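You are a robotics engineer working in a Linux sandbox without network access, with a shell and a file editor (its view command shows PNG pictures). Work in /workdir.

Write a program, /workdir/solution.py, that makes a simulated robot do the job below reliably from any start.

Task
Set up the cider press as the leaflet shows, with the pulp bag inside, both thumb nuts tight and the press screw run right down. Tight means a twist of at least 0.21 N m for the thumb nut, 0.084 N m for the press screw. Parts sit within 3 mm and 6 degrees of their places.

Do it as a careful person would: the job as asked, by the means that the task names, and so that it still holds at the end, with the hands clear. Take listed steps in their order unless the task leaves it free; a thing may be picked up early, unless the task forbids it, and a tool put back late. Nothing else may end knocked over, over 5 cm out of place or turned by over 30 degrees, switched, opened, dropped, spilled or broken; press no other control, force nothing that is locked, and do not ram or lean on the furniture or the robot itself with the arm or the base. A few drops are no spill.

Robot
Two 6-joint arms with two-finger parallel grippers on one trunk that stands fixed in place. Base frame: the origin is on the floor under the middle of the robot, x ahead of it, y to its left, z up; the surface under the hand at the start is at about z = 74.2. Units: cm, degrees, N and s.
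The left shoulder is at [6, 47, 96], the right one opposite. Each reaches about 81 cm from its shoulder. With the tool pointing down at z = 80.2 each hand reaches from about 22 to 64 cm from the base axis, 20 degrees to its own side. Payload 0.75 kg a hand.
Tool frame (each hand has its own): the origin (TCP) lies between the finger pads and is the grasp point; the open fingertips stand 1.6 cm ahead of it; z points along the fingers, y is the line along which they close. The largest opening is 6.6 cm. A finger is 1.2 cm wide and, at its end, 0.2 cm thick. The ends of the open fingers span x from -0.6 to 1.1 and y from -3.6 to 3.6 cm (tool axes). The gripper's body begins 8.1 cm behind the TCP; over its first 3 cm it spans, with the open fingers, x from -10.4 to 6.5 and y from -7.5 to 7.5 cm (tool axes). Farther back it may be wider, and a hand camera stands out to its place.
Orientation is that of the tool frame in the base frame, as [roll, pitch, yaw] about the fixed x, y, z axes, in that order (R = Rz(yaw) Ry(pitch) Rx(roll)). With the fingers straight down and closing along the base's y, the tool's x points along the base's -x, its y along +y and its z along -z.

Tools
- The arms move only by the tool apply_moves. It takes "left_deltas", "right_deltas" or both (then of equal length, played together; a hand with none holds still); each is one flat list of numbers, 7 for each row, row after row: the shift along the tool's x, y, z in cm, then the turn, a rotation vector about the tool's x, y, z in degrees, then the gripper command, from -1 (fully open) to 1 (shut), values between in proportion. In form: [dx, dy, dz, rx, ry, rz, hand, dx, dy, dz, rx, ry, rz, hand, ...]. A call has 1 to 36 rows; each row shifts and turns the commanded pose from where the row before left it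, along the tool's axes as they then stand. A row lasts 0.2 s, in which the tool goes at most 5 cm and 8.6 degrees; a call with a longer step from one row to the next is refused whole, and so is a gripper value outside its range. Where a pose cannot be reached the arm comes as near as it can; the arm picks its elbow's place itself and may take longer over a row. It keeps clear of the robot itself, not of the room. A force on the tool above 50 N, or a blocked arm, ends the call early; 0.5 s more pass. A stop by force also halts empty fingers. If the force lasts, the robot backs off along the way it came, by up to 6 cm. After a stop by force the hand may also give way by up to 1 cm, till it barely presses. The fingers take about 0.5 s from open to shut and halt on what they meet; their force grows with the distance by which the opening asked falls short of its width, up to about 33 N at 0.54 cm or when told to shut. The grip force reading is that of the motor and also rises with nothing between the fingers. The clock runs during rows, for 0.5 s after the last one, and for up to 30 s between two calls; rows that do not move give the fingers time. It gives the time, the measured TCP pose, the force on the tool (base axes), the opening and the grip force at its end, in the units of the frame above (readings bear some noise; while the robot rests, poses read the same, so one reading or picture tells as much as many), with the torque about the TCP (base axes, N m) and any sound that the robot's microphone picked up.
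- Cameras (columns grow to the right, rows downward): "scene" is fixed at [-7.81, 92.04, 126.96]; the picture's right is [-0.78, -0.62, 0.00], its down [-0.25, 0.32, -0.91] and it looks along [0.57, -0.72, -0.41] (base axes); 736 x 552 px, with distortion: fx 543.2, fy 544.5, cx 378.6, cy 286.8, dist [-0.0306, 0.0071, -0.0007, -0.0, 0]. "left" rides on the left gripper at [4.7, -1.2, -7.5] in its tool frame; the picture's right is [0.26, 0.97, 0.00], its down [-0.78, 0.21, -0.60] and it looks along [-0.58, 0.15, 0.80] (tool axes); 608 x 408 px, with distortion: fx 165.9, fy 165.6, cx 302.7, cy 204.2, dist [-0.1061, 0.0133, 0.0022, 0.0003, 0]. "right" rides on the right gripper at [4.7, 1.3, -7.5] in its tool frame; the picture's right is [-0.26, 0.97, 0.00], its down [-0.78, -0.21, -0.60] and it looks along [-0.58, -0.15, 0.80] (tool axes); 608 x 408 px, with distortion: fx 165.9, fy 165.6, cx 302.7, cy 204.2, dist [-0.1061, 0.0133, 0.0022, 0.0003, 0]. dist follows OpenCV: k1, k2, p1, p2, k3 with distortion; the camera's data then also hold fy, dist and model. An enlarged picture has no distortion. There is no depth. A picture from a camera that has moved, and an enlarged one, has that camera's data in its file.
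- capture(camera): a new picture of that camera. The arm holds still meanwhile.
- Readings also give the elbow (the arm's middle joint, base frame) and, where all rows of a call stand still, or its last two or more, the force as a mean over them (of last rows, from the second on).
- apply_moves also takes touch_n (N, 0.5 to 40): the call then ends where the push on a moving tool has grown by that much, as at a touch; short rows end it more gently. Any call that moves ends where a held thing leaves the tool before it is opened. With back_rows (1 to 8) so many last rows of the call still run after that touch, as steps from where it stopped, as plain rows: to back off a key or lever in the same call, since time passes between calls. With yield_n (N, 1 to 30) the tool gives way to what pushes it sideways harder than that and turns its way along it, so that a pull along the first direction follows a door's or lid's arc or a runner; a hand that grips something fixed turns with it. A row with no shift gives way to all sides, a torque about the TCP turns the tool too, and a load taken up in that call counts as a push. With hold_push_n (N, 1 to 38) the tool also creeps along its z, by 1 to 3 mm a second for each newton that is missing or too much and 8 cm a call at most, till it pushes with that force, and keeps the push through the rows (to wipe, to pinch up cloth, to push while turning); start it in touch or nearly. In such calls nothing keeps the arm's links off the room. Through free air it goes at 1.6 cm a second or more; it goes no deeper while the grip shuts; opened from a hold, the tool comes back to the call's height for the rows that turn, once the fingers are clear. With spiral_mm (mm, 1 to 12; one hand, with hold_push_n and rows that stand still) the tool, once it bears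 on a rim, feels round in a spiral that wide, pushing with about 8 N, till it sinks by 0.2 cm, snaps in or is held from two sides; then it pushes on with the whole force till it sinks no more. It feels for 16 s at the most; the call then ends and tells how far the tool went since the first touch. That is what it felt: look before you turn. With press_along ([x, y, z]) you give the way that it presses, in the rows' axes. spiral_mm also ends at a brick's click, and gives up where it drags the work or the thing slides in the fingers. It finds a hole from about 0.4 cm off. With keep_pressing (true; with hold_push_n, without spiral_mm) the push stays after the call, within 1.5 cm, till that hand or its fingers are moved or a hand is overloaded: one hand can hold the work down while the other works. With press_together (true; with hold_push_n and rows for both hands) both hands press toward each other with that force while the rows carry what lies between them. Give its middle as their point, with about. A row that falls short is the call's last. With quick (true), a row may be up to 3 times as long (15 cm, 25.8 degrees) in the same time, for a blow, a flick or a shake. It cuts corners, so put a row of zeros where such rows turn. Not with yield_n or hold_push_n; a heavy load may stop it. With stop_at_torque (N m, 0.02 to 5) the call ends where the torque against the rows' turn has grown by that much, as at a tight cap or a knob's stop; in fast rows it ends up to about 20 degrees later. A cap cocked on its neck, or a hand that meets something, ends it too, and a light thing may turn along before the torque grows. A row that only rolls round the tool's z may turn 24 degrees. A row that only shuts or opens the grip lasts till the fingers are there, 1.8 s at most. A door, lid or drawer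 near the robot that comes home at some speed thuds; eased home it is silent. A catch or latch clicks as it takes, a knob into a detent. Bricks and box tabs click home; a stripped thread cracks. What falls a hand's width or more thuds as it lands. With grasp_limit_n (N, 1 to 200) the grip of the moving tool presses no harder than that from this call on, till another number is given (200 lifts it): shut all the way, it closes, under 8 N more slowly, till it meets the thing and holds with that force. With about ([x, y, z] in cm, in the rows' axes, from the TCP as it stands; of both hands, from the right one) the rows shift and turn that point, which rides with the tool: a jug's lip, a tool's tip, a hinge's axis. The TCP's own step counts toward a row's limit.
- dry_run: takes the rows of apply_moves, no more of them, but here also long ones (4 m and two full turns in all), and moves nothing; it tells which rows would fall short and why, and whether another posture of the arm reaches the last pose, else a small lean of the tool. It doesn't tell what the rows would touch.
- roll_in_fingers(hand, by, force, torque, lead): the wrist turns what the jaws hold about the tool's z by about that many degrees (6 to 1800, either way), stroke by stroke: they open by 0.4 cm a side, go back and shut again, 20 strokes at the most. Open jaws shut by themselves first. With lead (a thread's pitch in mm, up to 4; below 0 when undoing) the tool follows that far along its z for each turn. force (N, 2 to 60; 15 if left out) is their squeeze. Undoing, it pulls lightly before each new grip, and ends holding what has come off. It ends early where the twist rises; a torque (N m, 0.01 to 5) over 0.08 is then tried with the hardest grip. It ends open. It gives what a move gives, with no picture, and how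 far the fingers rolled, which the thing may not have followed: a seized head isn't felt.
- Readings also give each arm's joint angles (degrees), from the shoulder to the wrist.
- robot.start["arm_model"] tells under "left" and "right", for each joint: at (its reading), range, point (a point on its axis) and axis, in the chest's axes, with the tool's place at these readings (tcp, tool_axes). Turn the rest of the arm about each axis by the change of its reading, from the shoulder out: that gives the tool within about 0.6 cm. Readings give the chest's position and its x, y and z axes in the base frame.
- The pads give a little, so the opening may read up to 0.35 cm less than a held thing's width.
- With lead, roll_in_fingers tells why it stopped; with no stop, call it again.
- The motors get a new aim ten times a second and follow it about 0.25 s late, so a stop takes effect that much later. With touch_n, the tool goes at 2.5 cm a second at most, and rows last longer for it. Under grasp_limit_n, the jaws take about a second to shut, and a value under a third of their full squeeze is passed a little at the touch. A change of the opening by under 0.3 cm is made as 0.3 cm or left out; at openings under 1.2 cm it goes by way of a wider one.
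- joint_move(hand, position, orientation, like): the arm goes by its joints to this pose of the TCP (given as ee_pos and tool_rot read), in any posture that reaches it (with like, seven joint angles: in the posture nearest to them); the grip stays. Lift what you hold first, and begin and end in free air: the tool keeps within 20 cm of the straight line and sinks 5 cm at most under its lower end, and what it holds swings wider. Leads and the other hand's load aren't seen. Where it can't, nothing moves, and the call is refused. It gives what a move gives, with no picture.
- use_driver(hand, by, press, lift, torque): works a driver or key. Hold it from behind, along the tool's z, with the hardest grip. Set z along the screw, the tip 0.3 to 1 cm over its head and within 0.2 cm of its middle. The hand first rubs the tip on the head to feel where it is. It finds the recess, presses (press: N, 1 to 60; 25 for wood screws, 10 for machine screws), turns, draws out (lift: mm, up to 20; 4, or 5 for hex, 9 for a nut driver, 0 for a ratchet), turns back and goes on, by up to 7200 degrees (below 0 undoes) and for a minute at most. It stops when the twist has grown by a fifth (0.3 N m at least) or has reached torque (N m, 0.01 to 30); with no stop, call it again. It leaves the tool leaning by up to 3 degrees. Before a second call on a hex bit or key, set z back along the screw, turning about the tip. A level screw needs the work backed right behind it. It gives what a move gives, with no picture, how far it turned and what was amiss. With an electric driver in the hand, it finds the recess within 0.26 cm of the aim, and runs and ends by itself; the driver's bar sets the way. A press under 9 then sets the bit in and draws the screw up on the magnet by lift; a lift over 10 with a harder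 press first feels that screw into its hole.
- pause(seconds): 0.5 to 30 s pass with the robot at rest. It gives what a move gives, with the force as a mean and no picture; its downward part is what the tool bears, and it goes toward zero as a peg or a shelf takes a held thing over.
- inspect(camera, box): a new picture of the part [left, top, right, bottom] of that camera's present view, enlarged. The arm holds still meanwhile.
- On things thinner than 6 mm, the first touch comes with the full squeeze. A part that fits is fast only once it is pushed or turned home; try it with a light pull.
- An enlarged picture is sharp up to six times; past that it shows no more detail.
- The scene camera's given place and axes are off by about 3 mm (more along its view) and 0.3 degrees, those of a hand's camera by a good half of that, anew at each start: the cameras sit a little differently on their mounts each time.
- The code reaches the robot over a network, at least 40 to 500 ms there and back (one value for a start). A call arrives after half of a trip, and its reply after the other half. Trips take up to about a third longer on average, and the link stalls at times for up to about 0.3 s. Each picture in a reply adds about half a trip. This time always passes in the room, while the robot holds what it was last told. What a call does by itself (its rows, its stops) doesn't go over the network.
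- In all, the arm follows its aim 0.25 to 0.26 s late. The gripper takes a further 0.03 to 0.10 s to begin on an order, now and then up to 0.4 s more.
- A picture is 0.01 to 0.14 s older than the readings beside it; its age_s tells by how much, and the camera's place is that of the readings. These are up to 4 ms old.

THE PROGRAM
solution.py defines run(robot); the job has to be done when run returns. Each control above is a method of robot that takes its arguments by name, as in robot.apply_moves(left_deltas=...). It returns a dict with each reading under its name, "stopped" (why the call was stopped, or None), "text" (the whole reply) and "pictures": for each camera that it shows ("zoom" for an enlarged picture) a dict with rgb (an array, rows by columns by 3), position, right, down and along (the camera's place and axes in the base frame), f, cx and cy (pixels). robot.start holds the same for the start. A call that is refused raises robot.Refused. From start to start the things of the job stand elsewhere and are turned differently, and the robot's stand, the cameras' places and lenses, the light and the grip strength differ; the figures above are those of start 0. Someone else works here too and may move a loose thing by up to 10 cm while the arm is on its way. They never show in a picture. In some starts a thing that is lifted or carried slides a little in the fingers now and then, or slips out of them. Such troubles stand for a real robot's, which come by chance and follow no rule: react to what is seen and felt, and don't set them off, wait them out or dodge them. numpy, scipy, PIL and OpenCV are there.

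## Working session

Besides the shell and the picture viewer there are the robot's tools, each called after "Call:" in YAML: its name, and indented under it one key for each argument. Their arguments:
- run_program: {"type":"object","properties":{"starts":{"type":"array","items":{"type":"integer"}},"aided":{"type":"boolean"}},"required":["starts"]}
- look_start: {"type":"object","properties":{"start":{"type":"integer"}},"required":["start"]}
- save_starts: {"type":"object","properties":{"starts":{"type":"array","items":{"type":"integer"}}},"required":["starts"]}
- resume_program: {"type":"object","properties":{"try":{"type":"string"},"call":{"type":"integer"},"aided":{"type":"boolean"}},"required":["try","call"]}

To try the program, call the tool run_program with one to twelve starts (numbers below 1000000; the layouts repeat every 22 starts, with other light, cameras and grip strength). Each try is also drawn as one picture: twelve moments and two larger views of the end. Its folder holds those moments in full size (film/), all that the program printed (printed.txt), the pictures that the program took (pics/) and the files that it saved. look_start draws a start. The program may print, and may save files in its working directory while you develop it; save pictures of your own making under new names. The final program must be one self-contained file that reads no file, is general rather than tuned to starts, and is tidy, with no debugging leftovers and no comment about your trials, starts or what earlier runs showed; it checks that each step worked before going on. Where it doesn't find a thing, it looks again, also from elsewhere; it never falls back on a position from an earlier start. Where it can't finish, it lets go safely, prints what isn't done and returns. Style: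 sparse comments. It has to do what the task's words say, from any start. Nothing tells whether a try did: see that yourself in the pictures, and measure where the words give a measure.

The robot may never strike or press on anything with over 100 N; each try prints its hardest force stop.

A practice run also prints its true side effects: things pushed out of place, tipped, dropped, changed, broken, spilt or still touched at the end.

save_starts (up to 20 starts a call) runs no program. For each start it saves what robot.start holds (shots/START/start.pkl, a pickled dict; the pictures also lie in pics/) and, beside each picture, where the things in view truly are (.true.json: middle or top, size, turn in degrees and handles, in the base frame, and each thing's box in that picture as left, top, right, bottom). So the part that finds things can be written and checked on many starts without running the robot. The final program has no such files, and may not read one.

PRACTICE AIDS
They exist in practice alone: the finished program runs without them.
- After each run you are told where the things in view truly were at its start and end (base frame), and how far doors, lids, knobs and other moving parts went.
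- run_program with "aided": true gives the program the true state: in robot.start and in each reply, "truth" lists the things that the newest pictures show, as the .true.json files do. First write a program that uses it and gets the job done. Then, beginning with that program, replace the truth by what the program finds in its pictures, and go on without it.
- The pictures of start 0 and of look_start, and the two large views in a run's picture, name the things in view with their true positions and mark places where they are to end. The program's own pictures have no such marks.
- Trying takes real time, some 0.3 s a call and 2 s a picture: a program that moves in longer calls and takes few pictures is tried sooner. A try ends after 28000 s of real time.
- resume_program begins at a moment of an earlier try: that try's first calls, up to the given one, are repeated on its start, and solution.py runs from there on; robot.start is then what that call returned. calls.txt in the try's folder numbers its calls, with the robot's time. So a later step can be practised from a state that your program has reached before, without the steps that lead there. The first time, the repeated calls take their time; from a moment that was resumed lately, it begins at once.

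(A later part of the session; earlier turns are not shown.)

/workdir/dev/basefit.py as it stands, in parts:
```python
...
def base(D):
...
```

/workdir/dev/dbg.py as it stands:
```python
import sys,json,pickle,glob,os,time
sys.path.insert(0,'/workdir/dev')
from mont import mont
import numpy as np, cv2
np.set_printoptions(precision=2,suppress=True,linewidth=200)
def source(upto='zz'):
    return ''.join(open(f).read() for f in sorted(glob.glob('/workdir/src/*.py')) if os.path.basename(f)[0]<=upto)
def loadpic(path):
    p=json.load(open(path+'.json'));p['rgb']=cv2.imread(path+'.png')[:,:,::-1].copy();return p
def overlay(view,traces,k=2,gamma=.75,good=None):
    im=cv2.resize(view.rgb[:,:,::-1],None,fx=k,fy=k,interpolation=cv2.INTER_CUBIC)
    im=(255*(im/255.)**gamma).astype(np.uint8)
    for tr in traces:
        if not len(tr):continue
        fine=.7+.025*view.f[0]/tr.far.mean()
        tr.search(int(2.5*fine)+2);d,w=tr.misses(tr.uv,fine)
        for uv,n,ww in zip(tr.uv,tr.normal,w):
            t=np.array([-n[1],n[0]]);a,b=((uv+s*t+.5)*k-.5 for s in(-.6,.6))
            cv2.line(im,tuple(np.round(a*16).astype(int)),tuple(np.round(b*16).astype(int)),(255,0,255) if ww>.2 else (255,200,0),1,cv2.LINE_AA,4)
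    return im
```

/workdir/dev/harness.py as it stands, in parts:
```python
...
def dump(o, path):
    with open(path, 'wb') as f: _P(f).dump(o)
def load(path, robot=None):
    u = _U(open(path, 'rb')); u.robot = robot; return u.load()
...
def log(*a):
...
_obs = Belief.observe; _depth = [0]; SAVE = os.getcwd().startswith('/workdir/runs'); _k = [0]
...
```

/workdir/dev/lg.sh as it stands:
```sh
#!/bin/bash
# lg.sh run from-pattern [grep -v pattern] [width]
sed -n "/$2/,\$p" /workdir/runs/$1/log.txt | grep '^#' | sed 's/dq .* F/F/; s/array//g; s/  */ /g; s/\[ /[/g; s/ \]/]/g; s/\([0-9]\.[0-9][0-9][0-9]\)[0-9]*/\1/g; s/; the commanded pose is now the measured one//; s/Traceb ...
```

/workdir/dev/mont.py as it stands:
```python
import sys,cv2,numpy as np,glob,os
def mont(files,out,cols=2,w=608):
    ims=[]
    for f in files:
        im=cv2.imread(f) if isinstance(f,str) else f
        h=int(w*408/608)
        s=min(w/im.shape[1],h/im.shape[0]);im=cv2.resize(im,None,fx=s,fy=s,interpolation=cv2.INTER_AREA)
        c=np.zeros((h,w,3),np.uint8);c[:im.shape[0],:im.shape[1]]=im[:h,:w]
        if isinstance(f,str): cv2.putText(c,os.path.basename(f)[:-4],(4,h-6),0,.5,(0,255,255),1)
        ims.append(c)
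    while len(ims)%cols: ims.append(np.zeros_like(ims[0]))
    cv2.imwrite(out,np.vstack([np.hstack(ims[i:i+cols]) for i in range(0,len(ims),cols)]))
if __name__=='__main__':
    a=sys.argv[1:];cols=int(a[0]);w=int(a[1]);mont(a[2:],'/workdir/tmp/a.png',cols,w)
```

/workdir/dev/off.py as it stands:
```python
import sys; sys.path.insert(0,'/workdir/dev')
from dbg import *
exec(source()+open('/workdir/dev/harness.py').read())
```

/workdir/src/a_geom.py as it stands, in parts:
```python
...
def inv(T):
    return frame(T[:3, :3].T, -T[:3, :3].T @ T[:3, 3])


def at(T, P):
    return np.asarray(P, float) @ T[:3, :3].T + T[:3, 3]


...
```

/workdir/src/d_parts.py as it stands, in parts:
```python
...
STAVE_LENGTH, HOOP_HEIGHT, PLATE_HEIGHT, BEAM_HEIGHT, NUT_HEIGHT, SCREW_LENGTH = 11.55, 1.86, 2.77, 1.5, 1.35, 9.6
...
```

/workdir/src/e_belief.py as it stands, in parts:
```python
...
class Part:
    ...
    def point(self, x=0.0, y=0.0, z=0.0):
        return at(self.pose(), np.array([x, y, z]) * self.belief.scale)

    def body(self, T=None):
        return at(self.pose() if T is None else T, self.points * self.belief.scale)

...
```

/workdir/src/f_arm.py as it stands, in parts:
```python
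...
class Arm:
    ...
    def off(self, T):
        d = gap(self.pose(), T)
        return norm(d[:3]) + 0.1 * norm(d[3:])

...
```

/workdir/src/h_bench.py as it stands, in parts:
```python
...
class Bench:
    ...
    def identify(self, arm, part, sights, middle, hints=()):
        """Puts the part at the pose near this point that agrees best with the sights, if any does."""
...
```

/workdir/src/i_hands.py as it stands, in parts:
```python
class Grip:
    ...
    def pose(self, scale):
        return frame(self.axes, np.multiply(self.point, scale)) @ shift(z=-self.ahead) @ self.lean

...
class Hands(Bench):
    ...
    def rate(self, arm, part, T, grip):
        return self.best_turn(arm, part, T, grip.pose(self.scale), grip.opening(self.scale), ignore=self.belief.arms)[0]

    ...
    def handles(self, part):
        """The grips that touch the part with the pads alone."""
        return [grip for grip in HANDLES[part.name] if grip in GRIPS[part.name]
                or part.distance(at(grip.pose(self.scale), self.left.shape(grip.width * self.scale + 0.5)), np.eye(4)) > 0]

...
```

```bash
cd /workdir && export OMP_NUM_THREADS=1 OPENBLAS_NUM_THREADS=1 && cat dev/fake.py | cut -c1-200; cat tmp/t3.py | cut -c1-200; cat > tmp/q5.py <<'E'
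import sys; sys.path.insert(0,'/workdir/dev')
from off import *
import off
off.log=lambda *a:None
for f in sys.argv[1:]:
    J,arm,part,sights,middle,hints,truth=load('runs/'+f)
    J.identify(arm,part,sights,middle,hints)
    print(f,part.body().mean(0)-J.base.point(),part.pose()[2,:3])
    dump((J,part),'tmp/case_%s_%s.pkl'%(f.split('/')[0][9:],part.name))
    for a in J.belief.arms:
        t=time.time(); r=sorted([(J.rate(a,part,part.pose(),g),k) for k,g in enumerate(J.handles(part))])[::-1]
        print(' ',a.side,len(r),[(round(float(m),1),k) for m,k in r[:5]],'%.1fs'%(time.time()-t))
E
python3 tmp/q5.py 025_start51/id_0419_stave.pkl 025_start47/id_0504_stave.pkl 025_start54/id_0383_stave.pkl 025_start53/id_0815_plate.pkl 025_start49/id_0645_hoop.pkl; dev/lg.sh 025_start54 '#383 t700 found' ' ob \| mv \|close_in\|trial\|score' 170 | head -50
```

```text
"""Kinematic stand-in for the robot: catches planning faults offline."""
exec(open('/workdir/dev/off.py').read())
import types
class Fake:
    is_robot=True
    def __init__(s):s.t=0;s.n=0;s.worst=(9,'')
    def bind(s,J):
        s.J=J;s.cmd={a.side:a.fk(a.command) for a in J.belief.arms};s.q={a.side:a.q.copy() for a in J.belief.arms};s.op={a.side:a.opening for a in J.belief.arms}
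    def reply(s):
        r=dict(stopped=None,text='',time=s.t);Rec.t=s.t;Rec.n=s.n
        for a in s.J.belief.arms:
            T=a.fk(s.q[a.side]);r[a.side+'_ee_pos']=T[:3,3];r[a.side+'_joint angles']=np.insert(s.q[a.side],2,0);r[a.side+'_tool_rot']=Rotation.from_matrix(T[:3,:3]).as_euler('xyz',degrees=True)
            r[a.side+'_opening']=s.op[a.side];r[a.side+'_wrist_force']=[0,0,0];r[a.side+'_moment']=[0,0,0]
        return r
    def apply_moves(s,**k):
        s.n+=1;s.t+=.8
        for a in s.J.belief.arms:
            rows=np.reshape(k.get(a.side+'_deltas',[]),(-1,7));assert len(rows)<=36
            for r in rows:
                assert norm(r[:3])<=5 and (norm(r[3:6])<=8.6 or norm(r[3:5])==0 and abs(r[5])<=24),r
                s.t+=.2;s.cmd[a.side]=s.cmd[a.side]@frame(turn(r[3:6]),r[:3]);c=min((a.ik(s.cmd[a.side],f) for f in (0,1)),key=lambda c:norm(c-s.q[a.side]))-a.SAG
                s.q[a.side]=np.clip(s.q[a.side],c-a.PLAY,c+a.PLAY)
                assert a.room(c)>-13,('joint limit',a.side,c)
                if r[6]<1:s.op[a.side]=3.3*(1-r[6])
                elif not a.load():
                    f=sys._getframe(1)
                    while f and 'width' not in f.f_locals:f=f.f_back
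                    s.op[a.side]=f.f_locals['width']*s.J.scale-.2 if f else 1.33
        return s.reply()
    def roll_in_fingers(s,**k):
        s.n+=1;s.t+=10;r=s.reply();r['text']='twist reached';return r
    def joint_move(s,hand,position,orientation,like):
        a=getattr(s.J,hand);s.n+=1;s.t+=2;s.flips=getattr(s,'flips',0)+1
        s.cmd[hand]=frame(Rotation.from_euler('xyz',orientation,degrees=True).as_matrix(),position);s.q[hand]=a.ik(s.cmd[hand],like[5]<0)-a.SAG;return s.reply()
    def pause(s,**k):return s.reply()
def picture(arm,points=None,margin=0):arm.robot.t+=.3;arm.robot.n+=1;return arm.wide
Arm.picture=picture
Belief.observe=lambda s,arm,view,parts,needed=.4:dict.fromkeys(parts,.9)
Arm.follow=_fol
Sight.__init__=lambda *a:None;Sight.likeness=lambda *a:.6
LOG=[]
def log(*a):
    LOG.append(a)
    if a[0]=='tight way':print(Rec.stage,sys._getframe(2).f_code.co_name,why2(sys._getframe(1).f_locals))
def kit(n):
    f=[x for x in sorted(glob.glob(f'/workdir/runs/*_start{n}/cp_*_kit.pkl')) if '021_start1/' not in x]
    if not f:return None
    F=Fake();J=load(f[-1],F);J.__class__=Job;F.bind(J)
    if not hasattr(J,'back'):J.chart_table(J.top)
    for p in J.belief.parts:p.heavy=p.name=='bag'
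    for a in J.belief.arms:a.senses=np.ones(6)
    if not hasattr(J,'failures'):
        J.failures,J.friction,J.surveys=dict.fromkeys(J.staves,0),.03,1
        for p in J.belief.parts:
            p.two_ended=p.name in('stave','nut');p.solids=globals()[p.name+'_solids']();p.points=cloud(p.solids)
            if p.name in('stave','screw'):p.period=180
            if p.name=='stave':p.level=STAVE_LENGTH
    return J,F
def chart(J,k=4,extra=(),title=''):
    im=cv2.resize(np.dstack([J.top*70+150]*3).astype(np.uint8),None,fx=k,fy=k,interpolation=cv2.INTER_NEAREST)
    px=lambda P:np.int32((np.asarray(P)[...,1::-1]+[70.5,.5])*k)
    col=dict(base=(0,90,0),rack=(0,50,100),stave=(0,150,220),hoop=(120,120,120),bag=(0,200,200),plate=(60,140,0),beam=(0,0,220),nut=(0,120,255),screw=(200,0,200),holder=(0,0,90))
    for p in J.belief.parts:
        if p.known:
            for s in p.solids:cv2.fillConvexPoly(im,cv2.convexHull(px(at(p.pose(),at(s.T,s.points)*J.scale))),col[p.name])
    for T in extra:
        for s in J.base.solids[2:6:3]:cv2.polylines(im,[cv2.convexHull(px(at(T,at(s.T,s.points)*J.scale)))],True,(255,0,0),1)
    for a in J.belief.arms:cv2.circle(im,tuple(px(a.shoulder).tolist()),51*k,(255,120,0),1)
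    im=np.ascontiguousarray(im[10*k:85*k,15*k:145*k][::-1,::-1]);cv2.putText(im,title,(5,20),0,.7,(0,0,0),2);return im
exec(open('/workdir/dev/fake.py').read())
import traceback
_r=Arm.roll
def roll(s,to,step=23.5,**o):_r(s,to,step,**o);s.cnt=getattr(s,'cnt',0)+bool(o);return bool(o) and s.cnt%3==0
Arm.roll=roll
for n in map(int,sys.argv[1:]):
    J,F=kit(n);LOG.clear();t0=time.time()
    J.tighten=lambda t:True
    for name,(_,f,*a) in list(zip(NAMES,J.steps()))[2:]:
        Rec.stage=name
        try:f(*a)
        except Trouble as e:print('TROUBLE',name,e,[x.name for x in traceback.extract_tb(e.__traceback__)][1:],why(e));break
        if name=='tow':cv2.imwrite(f'/workdir/tmp/c{n:02d}.png',chart(J,3,title=str(n)));print(n,'tow t %.0f cpu %.0f'%(F.t,time.time()-t0),[l[1] for l in LOG if l[0]=='grip'])
    print(n,'t %.0f cpu %.0f flips %d'%(F.t,time.time()-t0,getattr(F,'flips',0)),' '.join('%s%s%.0f%s'%(l[1][:2],l[2][0].upper(),-l[3],'*'*l[4]) for l in LOG if l[0]=='fetch'),[round(l[1],2) for l in 
025_start51/id_0419_stave.pkl [-0.75 -0.75  4.28] [-0.01  0.98 -0.17]
  left 72 [(-14.3, 11), (-15.8, 39), (-18.2, 35), (-18.3, 29), (-20.1, 23)] 0.4s
  right 72 [(-16.0, 39), (-17.9, 35), (-19.8, 30), (-20.2, 15), (-20.2, 23)] 0.1s
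025_start47/id_0504_stave.pkl [ 2.7  14.23  1.69] [-0.42  0.91  0.  ]
  left 72 [(-1.2, 32), (-1.3, 22), (-1.4, 24), (-2.4, 34), (-3.3, 29)] 0.4s
  right 72 [(-107.3, 40), (-111.4, 68), (-117.1, 7), (-117.1, 5), (-122.8, 58)] 0.1s
025_start54/id_0383_stave.pkl [4.13 3.84 8.75] [-0.16  0.49  0.86]
  left 71 [(-1.3, 16), (-1.3, 35), (-1.4, 39), (-1.4, 36), (-1.6, 40)] 0.4s
  right 71 [(-20.7, 38), (-23.1, 26), (-23.5, 16), (-23.9, 34), (-25.3, 24)] 0.1s
025_start53/id_0815_plate.pkl [6.37 6.12 6.34] [ 0.52 -0.72 -0.45]
  left 4 [(-30.7, 3), (-1000.0, 2), (-1000.0, 1), (-1000.0, 0)] 0.0s
  right 4 [(-161.6, 3), (-1000.0, 2), (-1000.0, 1), (-1000.0, 0)] 0.0s
025_start49/id_0645_hoop.pkl [-0.9   1.22 13.98] [0.2  0.16 0.97]
  left 12 [(-0.8, 0), (-0.9, 1), (-0.9, 2), (-1.0, 3), (-1.1, 4)] 0.5s
  right 12 [(-0.7, 4), (-11.8, 5), (-137.4, 3), (-137.4, 2), (-137.4, 1)] 0.1s
#383 t700 found stave TE[-0.42 -0.11 0.17] tilt 31/149
#383 t700 fetch stave right -21.705 True
#392 t723 grip stave 0.91 1.007
#403 t746 lower stave 0 0.030 0 [-0.06 0.08 0. 0.06 -0.16 -0.33] [-3.5 0.5 5.2]
#403 t746 seated stave 0.030 [-0.06 0.08 0. 0.06 -0.16 -0.33] [-3.5 0.5 5.2]
#406 t750 fetch stave left -0.509 False
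#415 t766 grip stave 0.91 1.007
#429 t788 lower stave 0 1.614 2.244 [-0.06 -0.02 0. -0.14 -0.13 -0.27] [1. -0.2 1.8]
#431 t791 seated stave 0.085 [-0.13 -0.02 0. 0.26 0.17 -0.08] [-2.6 2.9 12.4]
#434 t795 check_seat stave 0 0.908 0.771 [0.04 0.05 0.55]
#434 t795 STAGE s3 True cpu 59
#434 t795 fetch stave right -0.192 False
#453 t829 grip stave 0.91 1.007
#463 t847 grip stave 0.9 1.006
#478 t872 lower stave 0 1.326 2.245 [-0.03 0.01 0. -0.2 -0.09 -0.05] [-1.5 0.2 2.2]
#480 t875 seated stave 0.038 [-0.09 0.05 -0. -0.03 0.17 0.07] [-4.7 1.6 11.1]
#483 t879 check_seat stave 0 0.874 0.682 [0.03 0.03 0.49]
#483 t879 STAGE s4 True cpu 62
#483 t879 fetch stave right -0.292 False
#494 t899 grip stave 0.91 1.006
#504 t917 grip stave 0.92 1.006
#515 t938 lower stave 0 2.443 2.244 [-0.17 0.3 0. 0.72 0.75 0.34] [-5.8 1.9 20.1]
#521 t944 slid stave 0.585 0.709 [1.51 -0.4 -1.04 1.62 5.33 0.3]
#529 t958 lower stave 1 2.921 2.244 [-0.5 0.35 -0. 1.17 1.59 0.68] [-4.8 2.1 34.6]
#532 t960 slid stave 0.549 0.627 [-7.61 1.16 0.71 -5.69 -38.39 -0.03]
#537 t968 slid stave 0.535 0.631 [0.62 -0.38 -0.51 1.2 2.29 -1.07]
#541 t978 lower stave 2 1.355 2.244 [-0.25 -0.15 -0. 0.11 0.12 0.] [0.6 -0.6 -0.6]
#543 t982 seated stave 0.760 [-0.17 0.1 -0.02 -0.18 1.08 1.4] [-6.8 2.1 21.2]
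#546 t984 slid stave 0.560 0.571 [0.51 -0.23 -0.44 -0.78 2.27 -3.07]
#550 t990 slid stave 0.536 0.575 [0.37 -0.33 -1.15 2.77 2.39 4.79]
#558 t1004 lower stave 3 2.904 2.244 [-0.3 0.55 -0. 1.14 1.46 1.41] [-5.7 1.3 36.]
#561 t1006 slid stave 0.585 0.635 [4.57 0.66 -5.33 -3.53 40.99 2.26]
#566 t1014 slid stave 0.610 0.685 [0.26 -0.59 -0.32 2.83 0.53 0.17]
#569 t1022 lower stave 4 1.419 2.244 [0.14 -0.17 0. 0.03 -0.06 -0.33] [-0.3 -0.1 0.9]
#571 t1025 seated stave 0.751 [-0.1 0.08 -0.01 0.06 0.8 1.19] [-6. 3.9 22.]
#574 t1030 check_seat stave 0 0.435 0.429 [0.29 0.11 3.96]
#576 t1035 check_seat stave 1 0.39 0.105 [0. 0. 0.]
#576 t1035 MISHAP TypeError("'numpy.bool' object cannot be interpreted as an integer") fit_stave:2081>mount:2074>settle:2053>measure:2047>find_again:1436 
#582 t1052 MISHAP TypeError("'numpy.bool' object cannot be interpreted as an integer") fit_stave:2081>mount:2071>fetch:1811>find_again:1436 
#585 t1058 MISHAP TypeError("'numpy.bool' object cannot be interpreted as an integer") fit_stave:2081>mount:2071>fetch:1811>find_again:1436 
#588 t1066 MISHAP TypeError("'numpy.bool' object cannot be interpreted as an integer") fit_stave:2081>mount:2071>fetch:1811>find_again:1436 
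#591 t1074 MISHAP TypeError("'numpy.bool' object cannot be interpreted as an integer") fit_stave:2081>mount:2071>fetch:1811>find_again:1436 
#591 t1074 STAGE s5 False cpu 84
#592 t1078 MISHAP TypeError("'numpy.bool' object cannot be interpreted as an integer") fit_stave:2081>mount:2071>fetch:1811>find_again:1436 
#594 t1082 MISHAP TypeError("'numpy.bool' object cannot be interpreted as an integer") fit_stave:2081>mount:2071>fetch:1811>find_again:1436 
#597 t1090 MISHAP TypeError("'numpy.bool' object cannot be interpreted as an integer") fit_stave:2081>mount:2071>fetch:1811>find_again:1436 
#600 t1097 MISHAP TypeError("'numpy.bool' object cannot be interpreted as an integer") fit_stave:2081>mount:2071>fetch:1811>find_again:1436 
#603 t1105 MISHAP TypeError("'numpy.bool' object cannot be interpreted as an integer") fit_stave:2081>mount:2071>fetch:1811>find_again:1436 
#603 t1105 STAGE s6 False cpu 86
#604 t1109 MISHAP TypeError("'numpy.bool' object cannot be interpreted as an integer") fit_stave:2081>mount:2071>fetch:1811>find_again:1436 
```

```bash
cd /workdir && dev/lg.sh 025_start54 '#494 ' 'close_in' 190 | awk '/#522 /{exit} {print}' | awk '!/^#521.* ob /|| c++<3' ; ls runs/025_start54/ob/05[01]*.jpg | tr '\n' ' '; python3 dev/mont.py 2 760 $(ls runs/025_start54/ob/05[01]*.jpg | tail -3) $(ls runs/025_start54/ob/0576*.jpg | head -1)
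```

```text
#494 t899 grip stave 0.91 1.006
#495 t901 mv r 6 [37.83 -26.36 83.29] err [-0.06 0.06 -0.11] F [1. 0. -3.] 
#496 t906 mv r 18 [35.1 -4.65 96.73] err [-0.2 -0.11 -0.47] F [-2. -2. -0.] 
#497 t908 mv l 8 [34.39 -0.09 107.27] err [0.03 0.19 -0.47] F [-2. 3. -2.] 
#498 t908 ob 176 l f579 stave 0.68 [0.02 0.13 0.11 -0.95 0.2 3.] TE[-0.53 0.14 0.04] tilt 19/17
#499 t910 mv l 4 [34.57 -1.67 105.78] err [0.11 -0.24 -0.09] F [1. 0. 1.] 
#500 t912 mv l 3 [34.48 -1.43 105.23] err [0.02 0. -0.04] F [4. -4. 1.] 
#501 t912 ob 177 l f500 stave 0.76 [-0.08 0.04 -0.02 0.1 -0.08 -1.45] TE[-0.57 0.17 0.03] tilt 19/16
#502 t914 mv l 4 [34.8 -2.52 103.67] err [0.06 0.2 0.02] F [-2. 3. -1.] 
#503 t916 mv l 3 [34.73 -2.75 103.05] err [-0.01 -0.02 0.] F [1. -0. 2.] 
#504 t917 grip stave 0.92 1.006
#506 t920 mv r 5 [36.02 -9.73 101.31] err [-0.02 -0.1 -0.21] F [2. 1. -0.] 
#507 t922 mv r 6 [36.08 -19.65 101.61] err [0.05 0.08 0.31] F [3. 1. -0.] 
#508 t929 mv l 29 [34.97 20.07 91.96] err [-0.07 -0.23 -0.14] F [1. -0. 0.] 
#509 t929 ob 178 l f379 stave 0.77 [0.05 -0.16 -0.04 -0.68 -0.13 0.06] TE[-0.67 -0.44 0.04] tilt 2/1 base 0.90 [-0.01 0.06 -0.02 0.07 -0.07 -0.13] TE[-0.35 -0.18 -0.19] tilt 0/0
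#510 t931 mv l 2 [35.06 20.4 91.72] err [0.06 0.06 -0.11] F [1. -1. 0.] 
#511 t932 mv l 3 [35.13 20.36 91.22] err [0.13 0.01 -0.01] F [0. -0. 1.] 
#512 t932 ob 179 l f376 stave 0.77 [-0.35 -0.21 0.09 -0.53 1.14 1.97] TE[-0.92 -0.58 0.19] tilt 2/2 base 0.90 [0.01 0. -0. -0. -0.07 0.01] TE[-0.37 -0.17 -0.21] tilt 0/0
#513 t934 mv l 4 [35.03 20.48 91.17] err [-0.08 0.03 0.13] F [1. -2. -0.] 
#514 t936 mv l 3 [35.05 20.47 90.41] err [-0.06 0.02 -0.02] F [0. -0. 2.] 
#515 t938 mv l 6 [35.27 20.15 90.23] err [0.17 -0.3 1.1] F [-6. 2. 20.] 
#515 t938 lower stave 0 2.443 2.244 [-0.17 0.3 0. 0.72 0.75 0.34] [-5.8 1.9 20.1]
#516 t940 mv l 4 [35.13 20.47 91.34] err [0.02 0.02 0.21] F [0. -1. -2.] 
#517 t940 ob 180 l f363 stave 0.65 [-0.05 -0.11 0.04 -0.41 0.3 -2.72] TE[-0.77 -0.75 0.14] tilt 4/1 base 0.89 [0.03 -0.01 0. 0. -0.08 -0.04] TE[-0.37 -0.18 -0.22] tilt 0/0
#518 t942 mv l 4 [35.18 20.52 91.46] err [0.09 0.05 -0.22] F [-2. 2. -1.] 
#519 t944 mv l 2 [35.15 20.51 91.13] err [0.06 0.04 0.05] F [-0. 0. 2.] 
#520 t944 ob 181 l f357 stave 0.59 [0.06 -0.11 0. -0.39 -0.26 -2.99] TE[-0.76 -0.79 0.14] tilt 4/1 base 0.88 [-0.01 0.02 -0.02 0.01 -0.02 0.01] TE[-0.39 -0.16 -0.23] tilt 0/0
#521 t944 ob 182 l f255 stave 0.67 [-0.59 -0.44 0.25 -1.43 1.51 -1.81] TE[-1.23 -1.03 0.38] tilt 4/2 base 0.88 [-0. 0.01 -0.02 0. -0.01 -0.02] TE[-0.38 -0.17 -0.23] tilt 0/0
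#521 t944 ob 183 l f255 stave 0.48 [0.61 -0.19 -0.52 -2.92 0.25 2.06] TE[0.57 -0.39 -0.33] tilt 4/7 base 0.83 [-0.01 0.01 -0.02 0.01 -0.02 -0.01] TE[-0.39 -0.17 -0.23] tilt 0/0
#521 t944 ob 184 l f255 stave 0.71 [0. -0.43 0.43 -0.61 -3.01 -0.63] TE[-1.83 -1.36 0.66] tilt 4/5 base 0.88 [-0. 0.02 -0.02 0. -0.01 -0.02] TE[-0.38 -0.17 -0.23] tilt 0/0
#521 t944 slid stave 0.585 0.709 [1.51 -0.4 -1.04 1.62 5.33 0.3]
runs/025_start54/ob/0501_177.jpg runs/025_start54/ob/0509_178.jpg runs/025_start54/ob/0512_179.jpg runs/025_start54/ob/0517_180.jpg 
```

View /workdir/tmp/a.png

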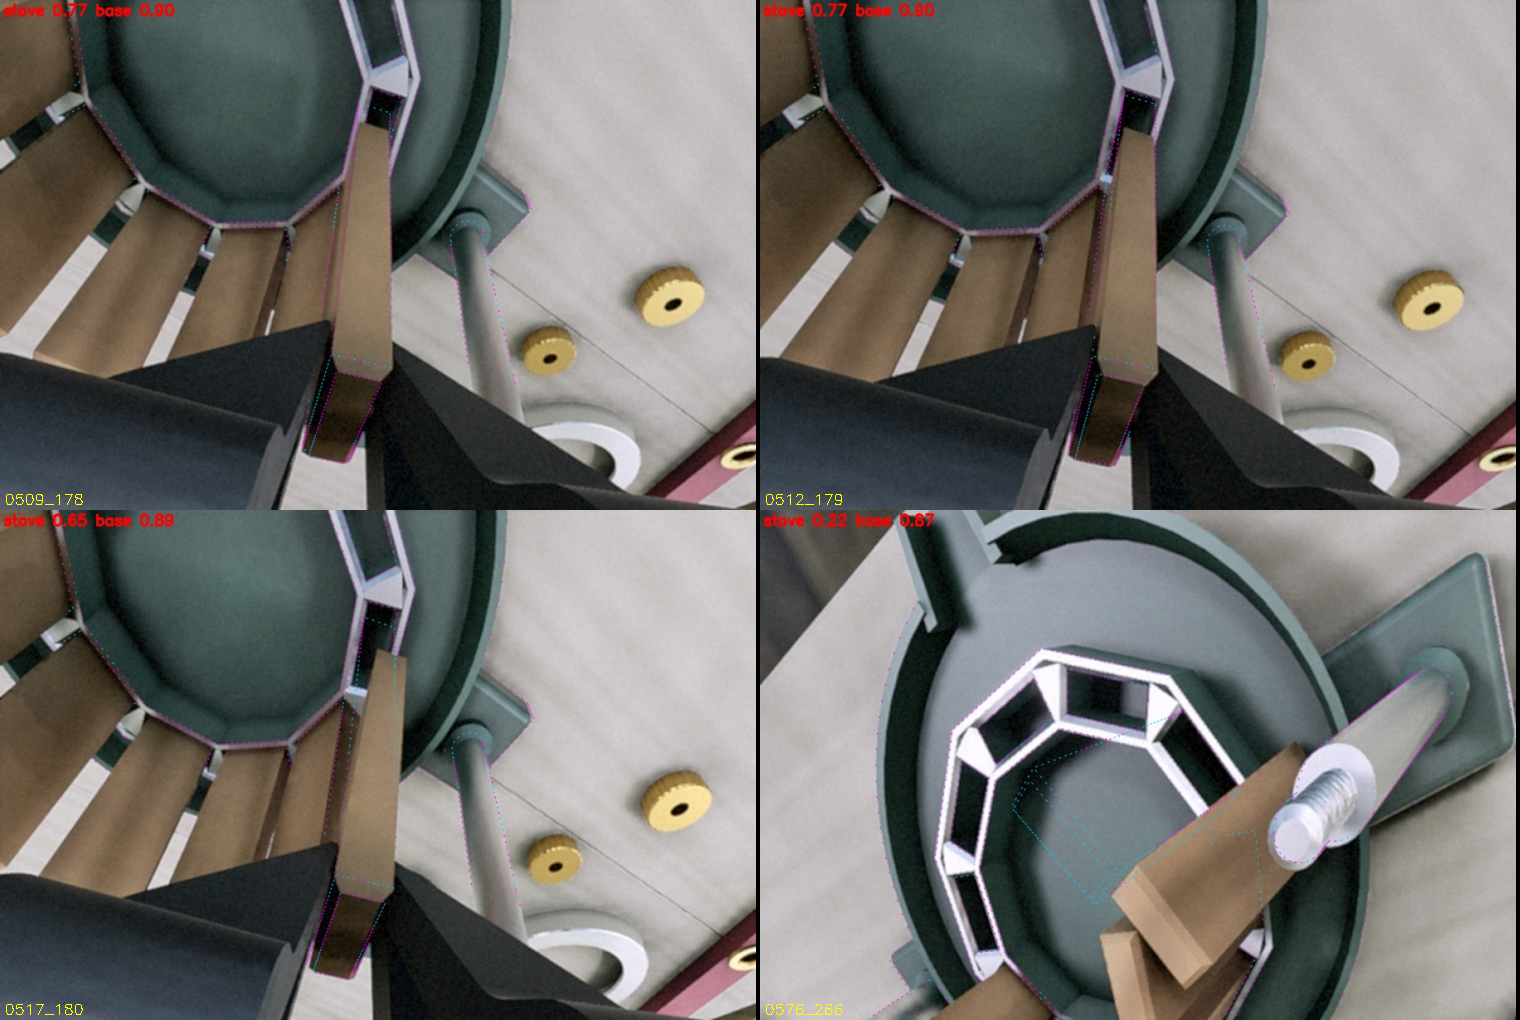

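```bash
cd /workdir && export OMP_NUM_THREADS=1 OPENBLAS_NUM_THREADS=1 && cat > dev/holdset.py <<'E'
# collects first looks at a held stave, with the true centre in the belief's frame
import sys; sys.path.insert(0,'/workdir/dev')
from off import *
import off, re, glob
off.log=lambda *a:None
out=[]
for d in sorted(glob.glob('runs/02[235]_start*')):
    armed=False
    for l in open(d+'/log.txt'):
        if ' grip stave' in l: armed=True
        if 'INJECT' in l: armed=False
        m=re.match(r'#(\d+) \S+ +ob (\d+) l f\d+ stave (\S+) \[.*?\] TE\[(.*?)\] tilt \S+ base \S+ \[.*?\] TE\[(.*?)\]',l)
        if m and armed:
            armed=False; f='%s/ob/%04d_%03d.pkl'%(d,int(m[1]),int(m[2]))
            b,arm,view,parts,a,k=load(f)
            if parts[0].parent is not arm: continue
            r=off._obs(b,arm,view,parts,*a,**k)
            if abs(r[parts[0]]-float(m[3]))>0.02: continue
            e=np.array(m[4].split(),float)-np.array(m[5].split(),float)
            out.append((f,at(inv(parts[1].pose()),parts[0].point(z=STAVE_LENGTH/2)-e),float(m[3]),e@parts[0].pose()[:3,:3]))
pickle.dump(out,open('tmp/holdset.pkl','wb'))
S=np.array([o[2] for o in out]);E=np.array([o[3] for o in out])
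print(len(out),np.percentile(S,[0,5,25,50,75,95]),E.mean(0),E.std(0))
for o in out:
    if abs(o[3][0]-E[:,0].mean())>0.2 or o[2]<0.78: print(o[0][5:],o[2],o[3])
E
python3 dev/holdset.py; grep -h 'lower stave [1-9]' runs/02[235]*/log.txt | awk '{print $5}' | sort | uniq -c;  grep -h 'lower stave 0' runs/02[235]*/log.txt | wc -l
```

```text
214 [0.53 0.76 0.83 0.87 0.91 0.95] [0.06 0.04 0.23] [0.14 0.07 0.15]
022_start0/ob/0711_187.pkl 0.83 [-0.15  0.05  0.15]
022_start11/ob/0275_095.pkl 0.74 [0.4  0.25 0.59]
022_start2/ob/0566_154.pkl 0.88 [-0.17 -0.1   0.17]
022_start4/ob/0438_143.pkl 0.76 [0.56 0.02 0.66]
022_start4/ob/0489_164.pkl 0.87 [0.3  0.17 0.6 ]
022_start4/ob/0536_174.pkl 0.75 [0.31 0.28 0.66]
022_start4/ob/0624_192.pkl 0.76 [0.29 0.09 0.52]
022_start4/ob/0702_208.pkl 0.7 [ 0.22 -0.    0.61]
022_start4/ob/0777_224.pkl 0.64 [0.36 0.02 0.52]
022_start9/ob/0265_092.pkl 0.89 [0.42 0.   0.59]
022_start9/ob/0307_100.pkl 0.89 [0.36 0.1  0.87]
022_start9/ob/0536_144.pkl 0.89 [0.74 0.11 0.66]
022_start9/ob/0583_154.pkl 0.9 [-0.18 -0.05  0.2 ]
023_start0/ob/0336_109.pkl 0.78 [0.37 0.   0.38]
023_start0/ob/0451_131.pkl 0.82 [0.65 0.18 0.39]
023_start0/ob/0634_209.pkl 0.88 [-0.16 -0.07  0.19]
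023_start0/ob/0669_216.pkl 0.86 [-0.21  0.01  0.22]
023_start1/ob/0278_092.pkl 0.66 [0.44 0.16 0.59]
023_start1/ob/0565_150.pkl 0.76 [-0.11 -0.15  0.12]
023_start10/ob/0316_109.pkl 0.67 [0.37 0.03 0.55]
023_start4/ob/0418_125.pkl 0.77 [0.42 0.19 0.66]
023_start4/ob/0455_133.pkl 0.53 [0.47 0.2  0.71]
023_start4/ob/0658_197.pkl 0.57 [0.38 0.17 0.63]
025_start44/ob/0501_140.pkl 0.9 [0.33 0.12 0.17]
025_start44/ob/0612_160.pkl 0.75 [0.48 0.15 0.45]
025_start44/ob/0636_165.pkl 0.86 [-0.17 -0.07  0.2 ]
025_start47/ob/0279_101.pkl 0.86 [0.27 0.1  0.66]
025_start49/ob/0376_138.pkl 0.77 [0.11 0.04 0.15]
025_start51/ob/0288_132.pkl 0.8 [0.32 0.13 0.66]
025_start53/ob/0326_093.pkl 0.69 [0.3  0.03 0.93]
025_start53/ob/0490_122.pkl 0.73 [-0.02  0.09  0.18]
025_start53/ob/0631_149.pkl 0.88 [0.33 0.03 0.25]
025_start54/ob/0509_178.pkl 0.77 [0.39 0.15 0.23]
     23 1
     11 2
      8 3
      6 4
      2 5
      2 6
      2 7
      2 8
      1 9
218
```

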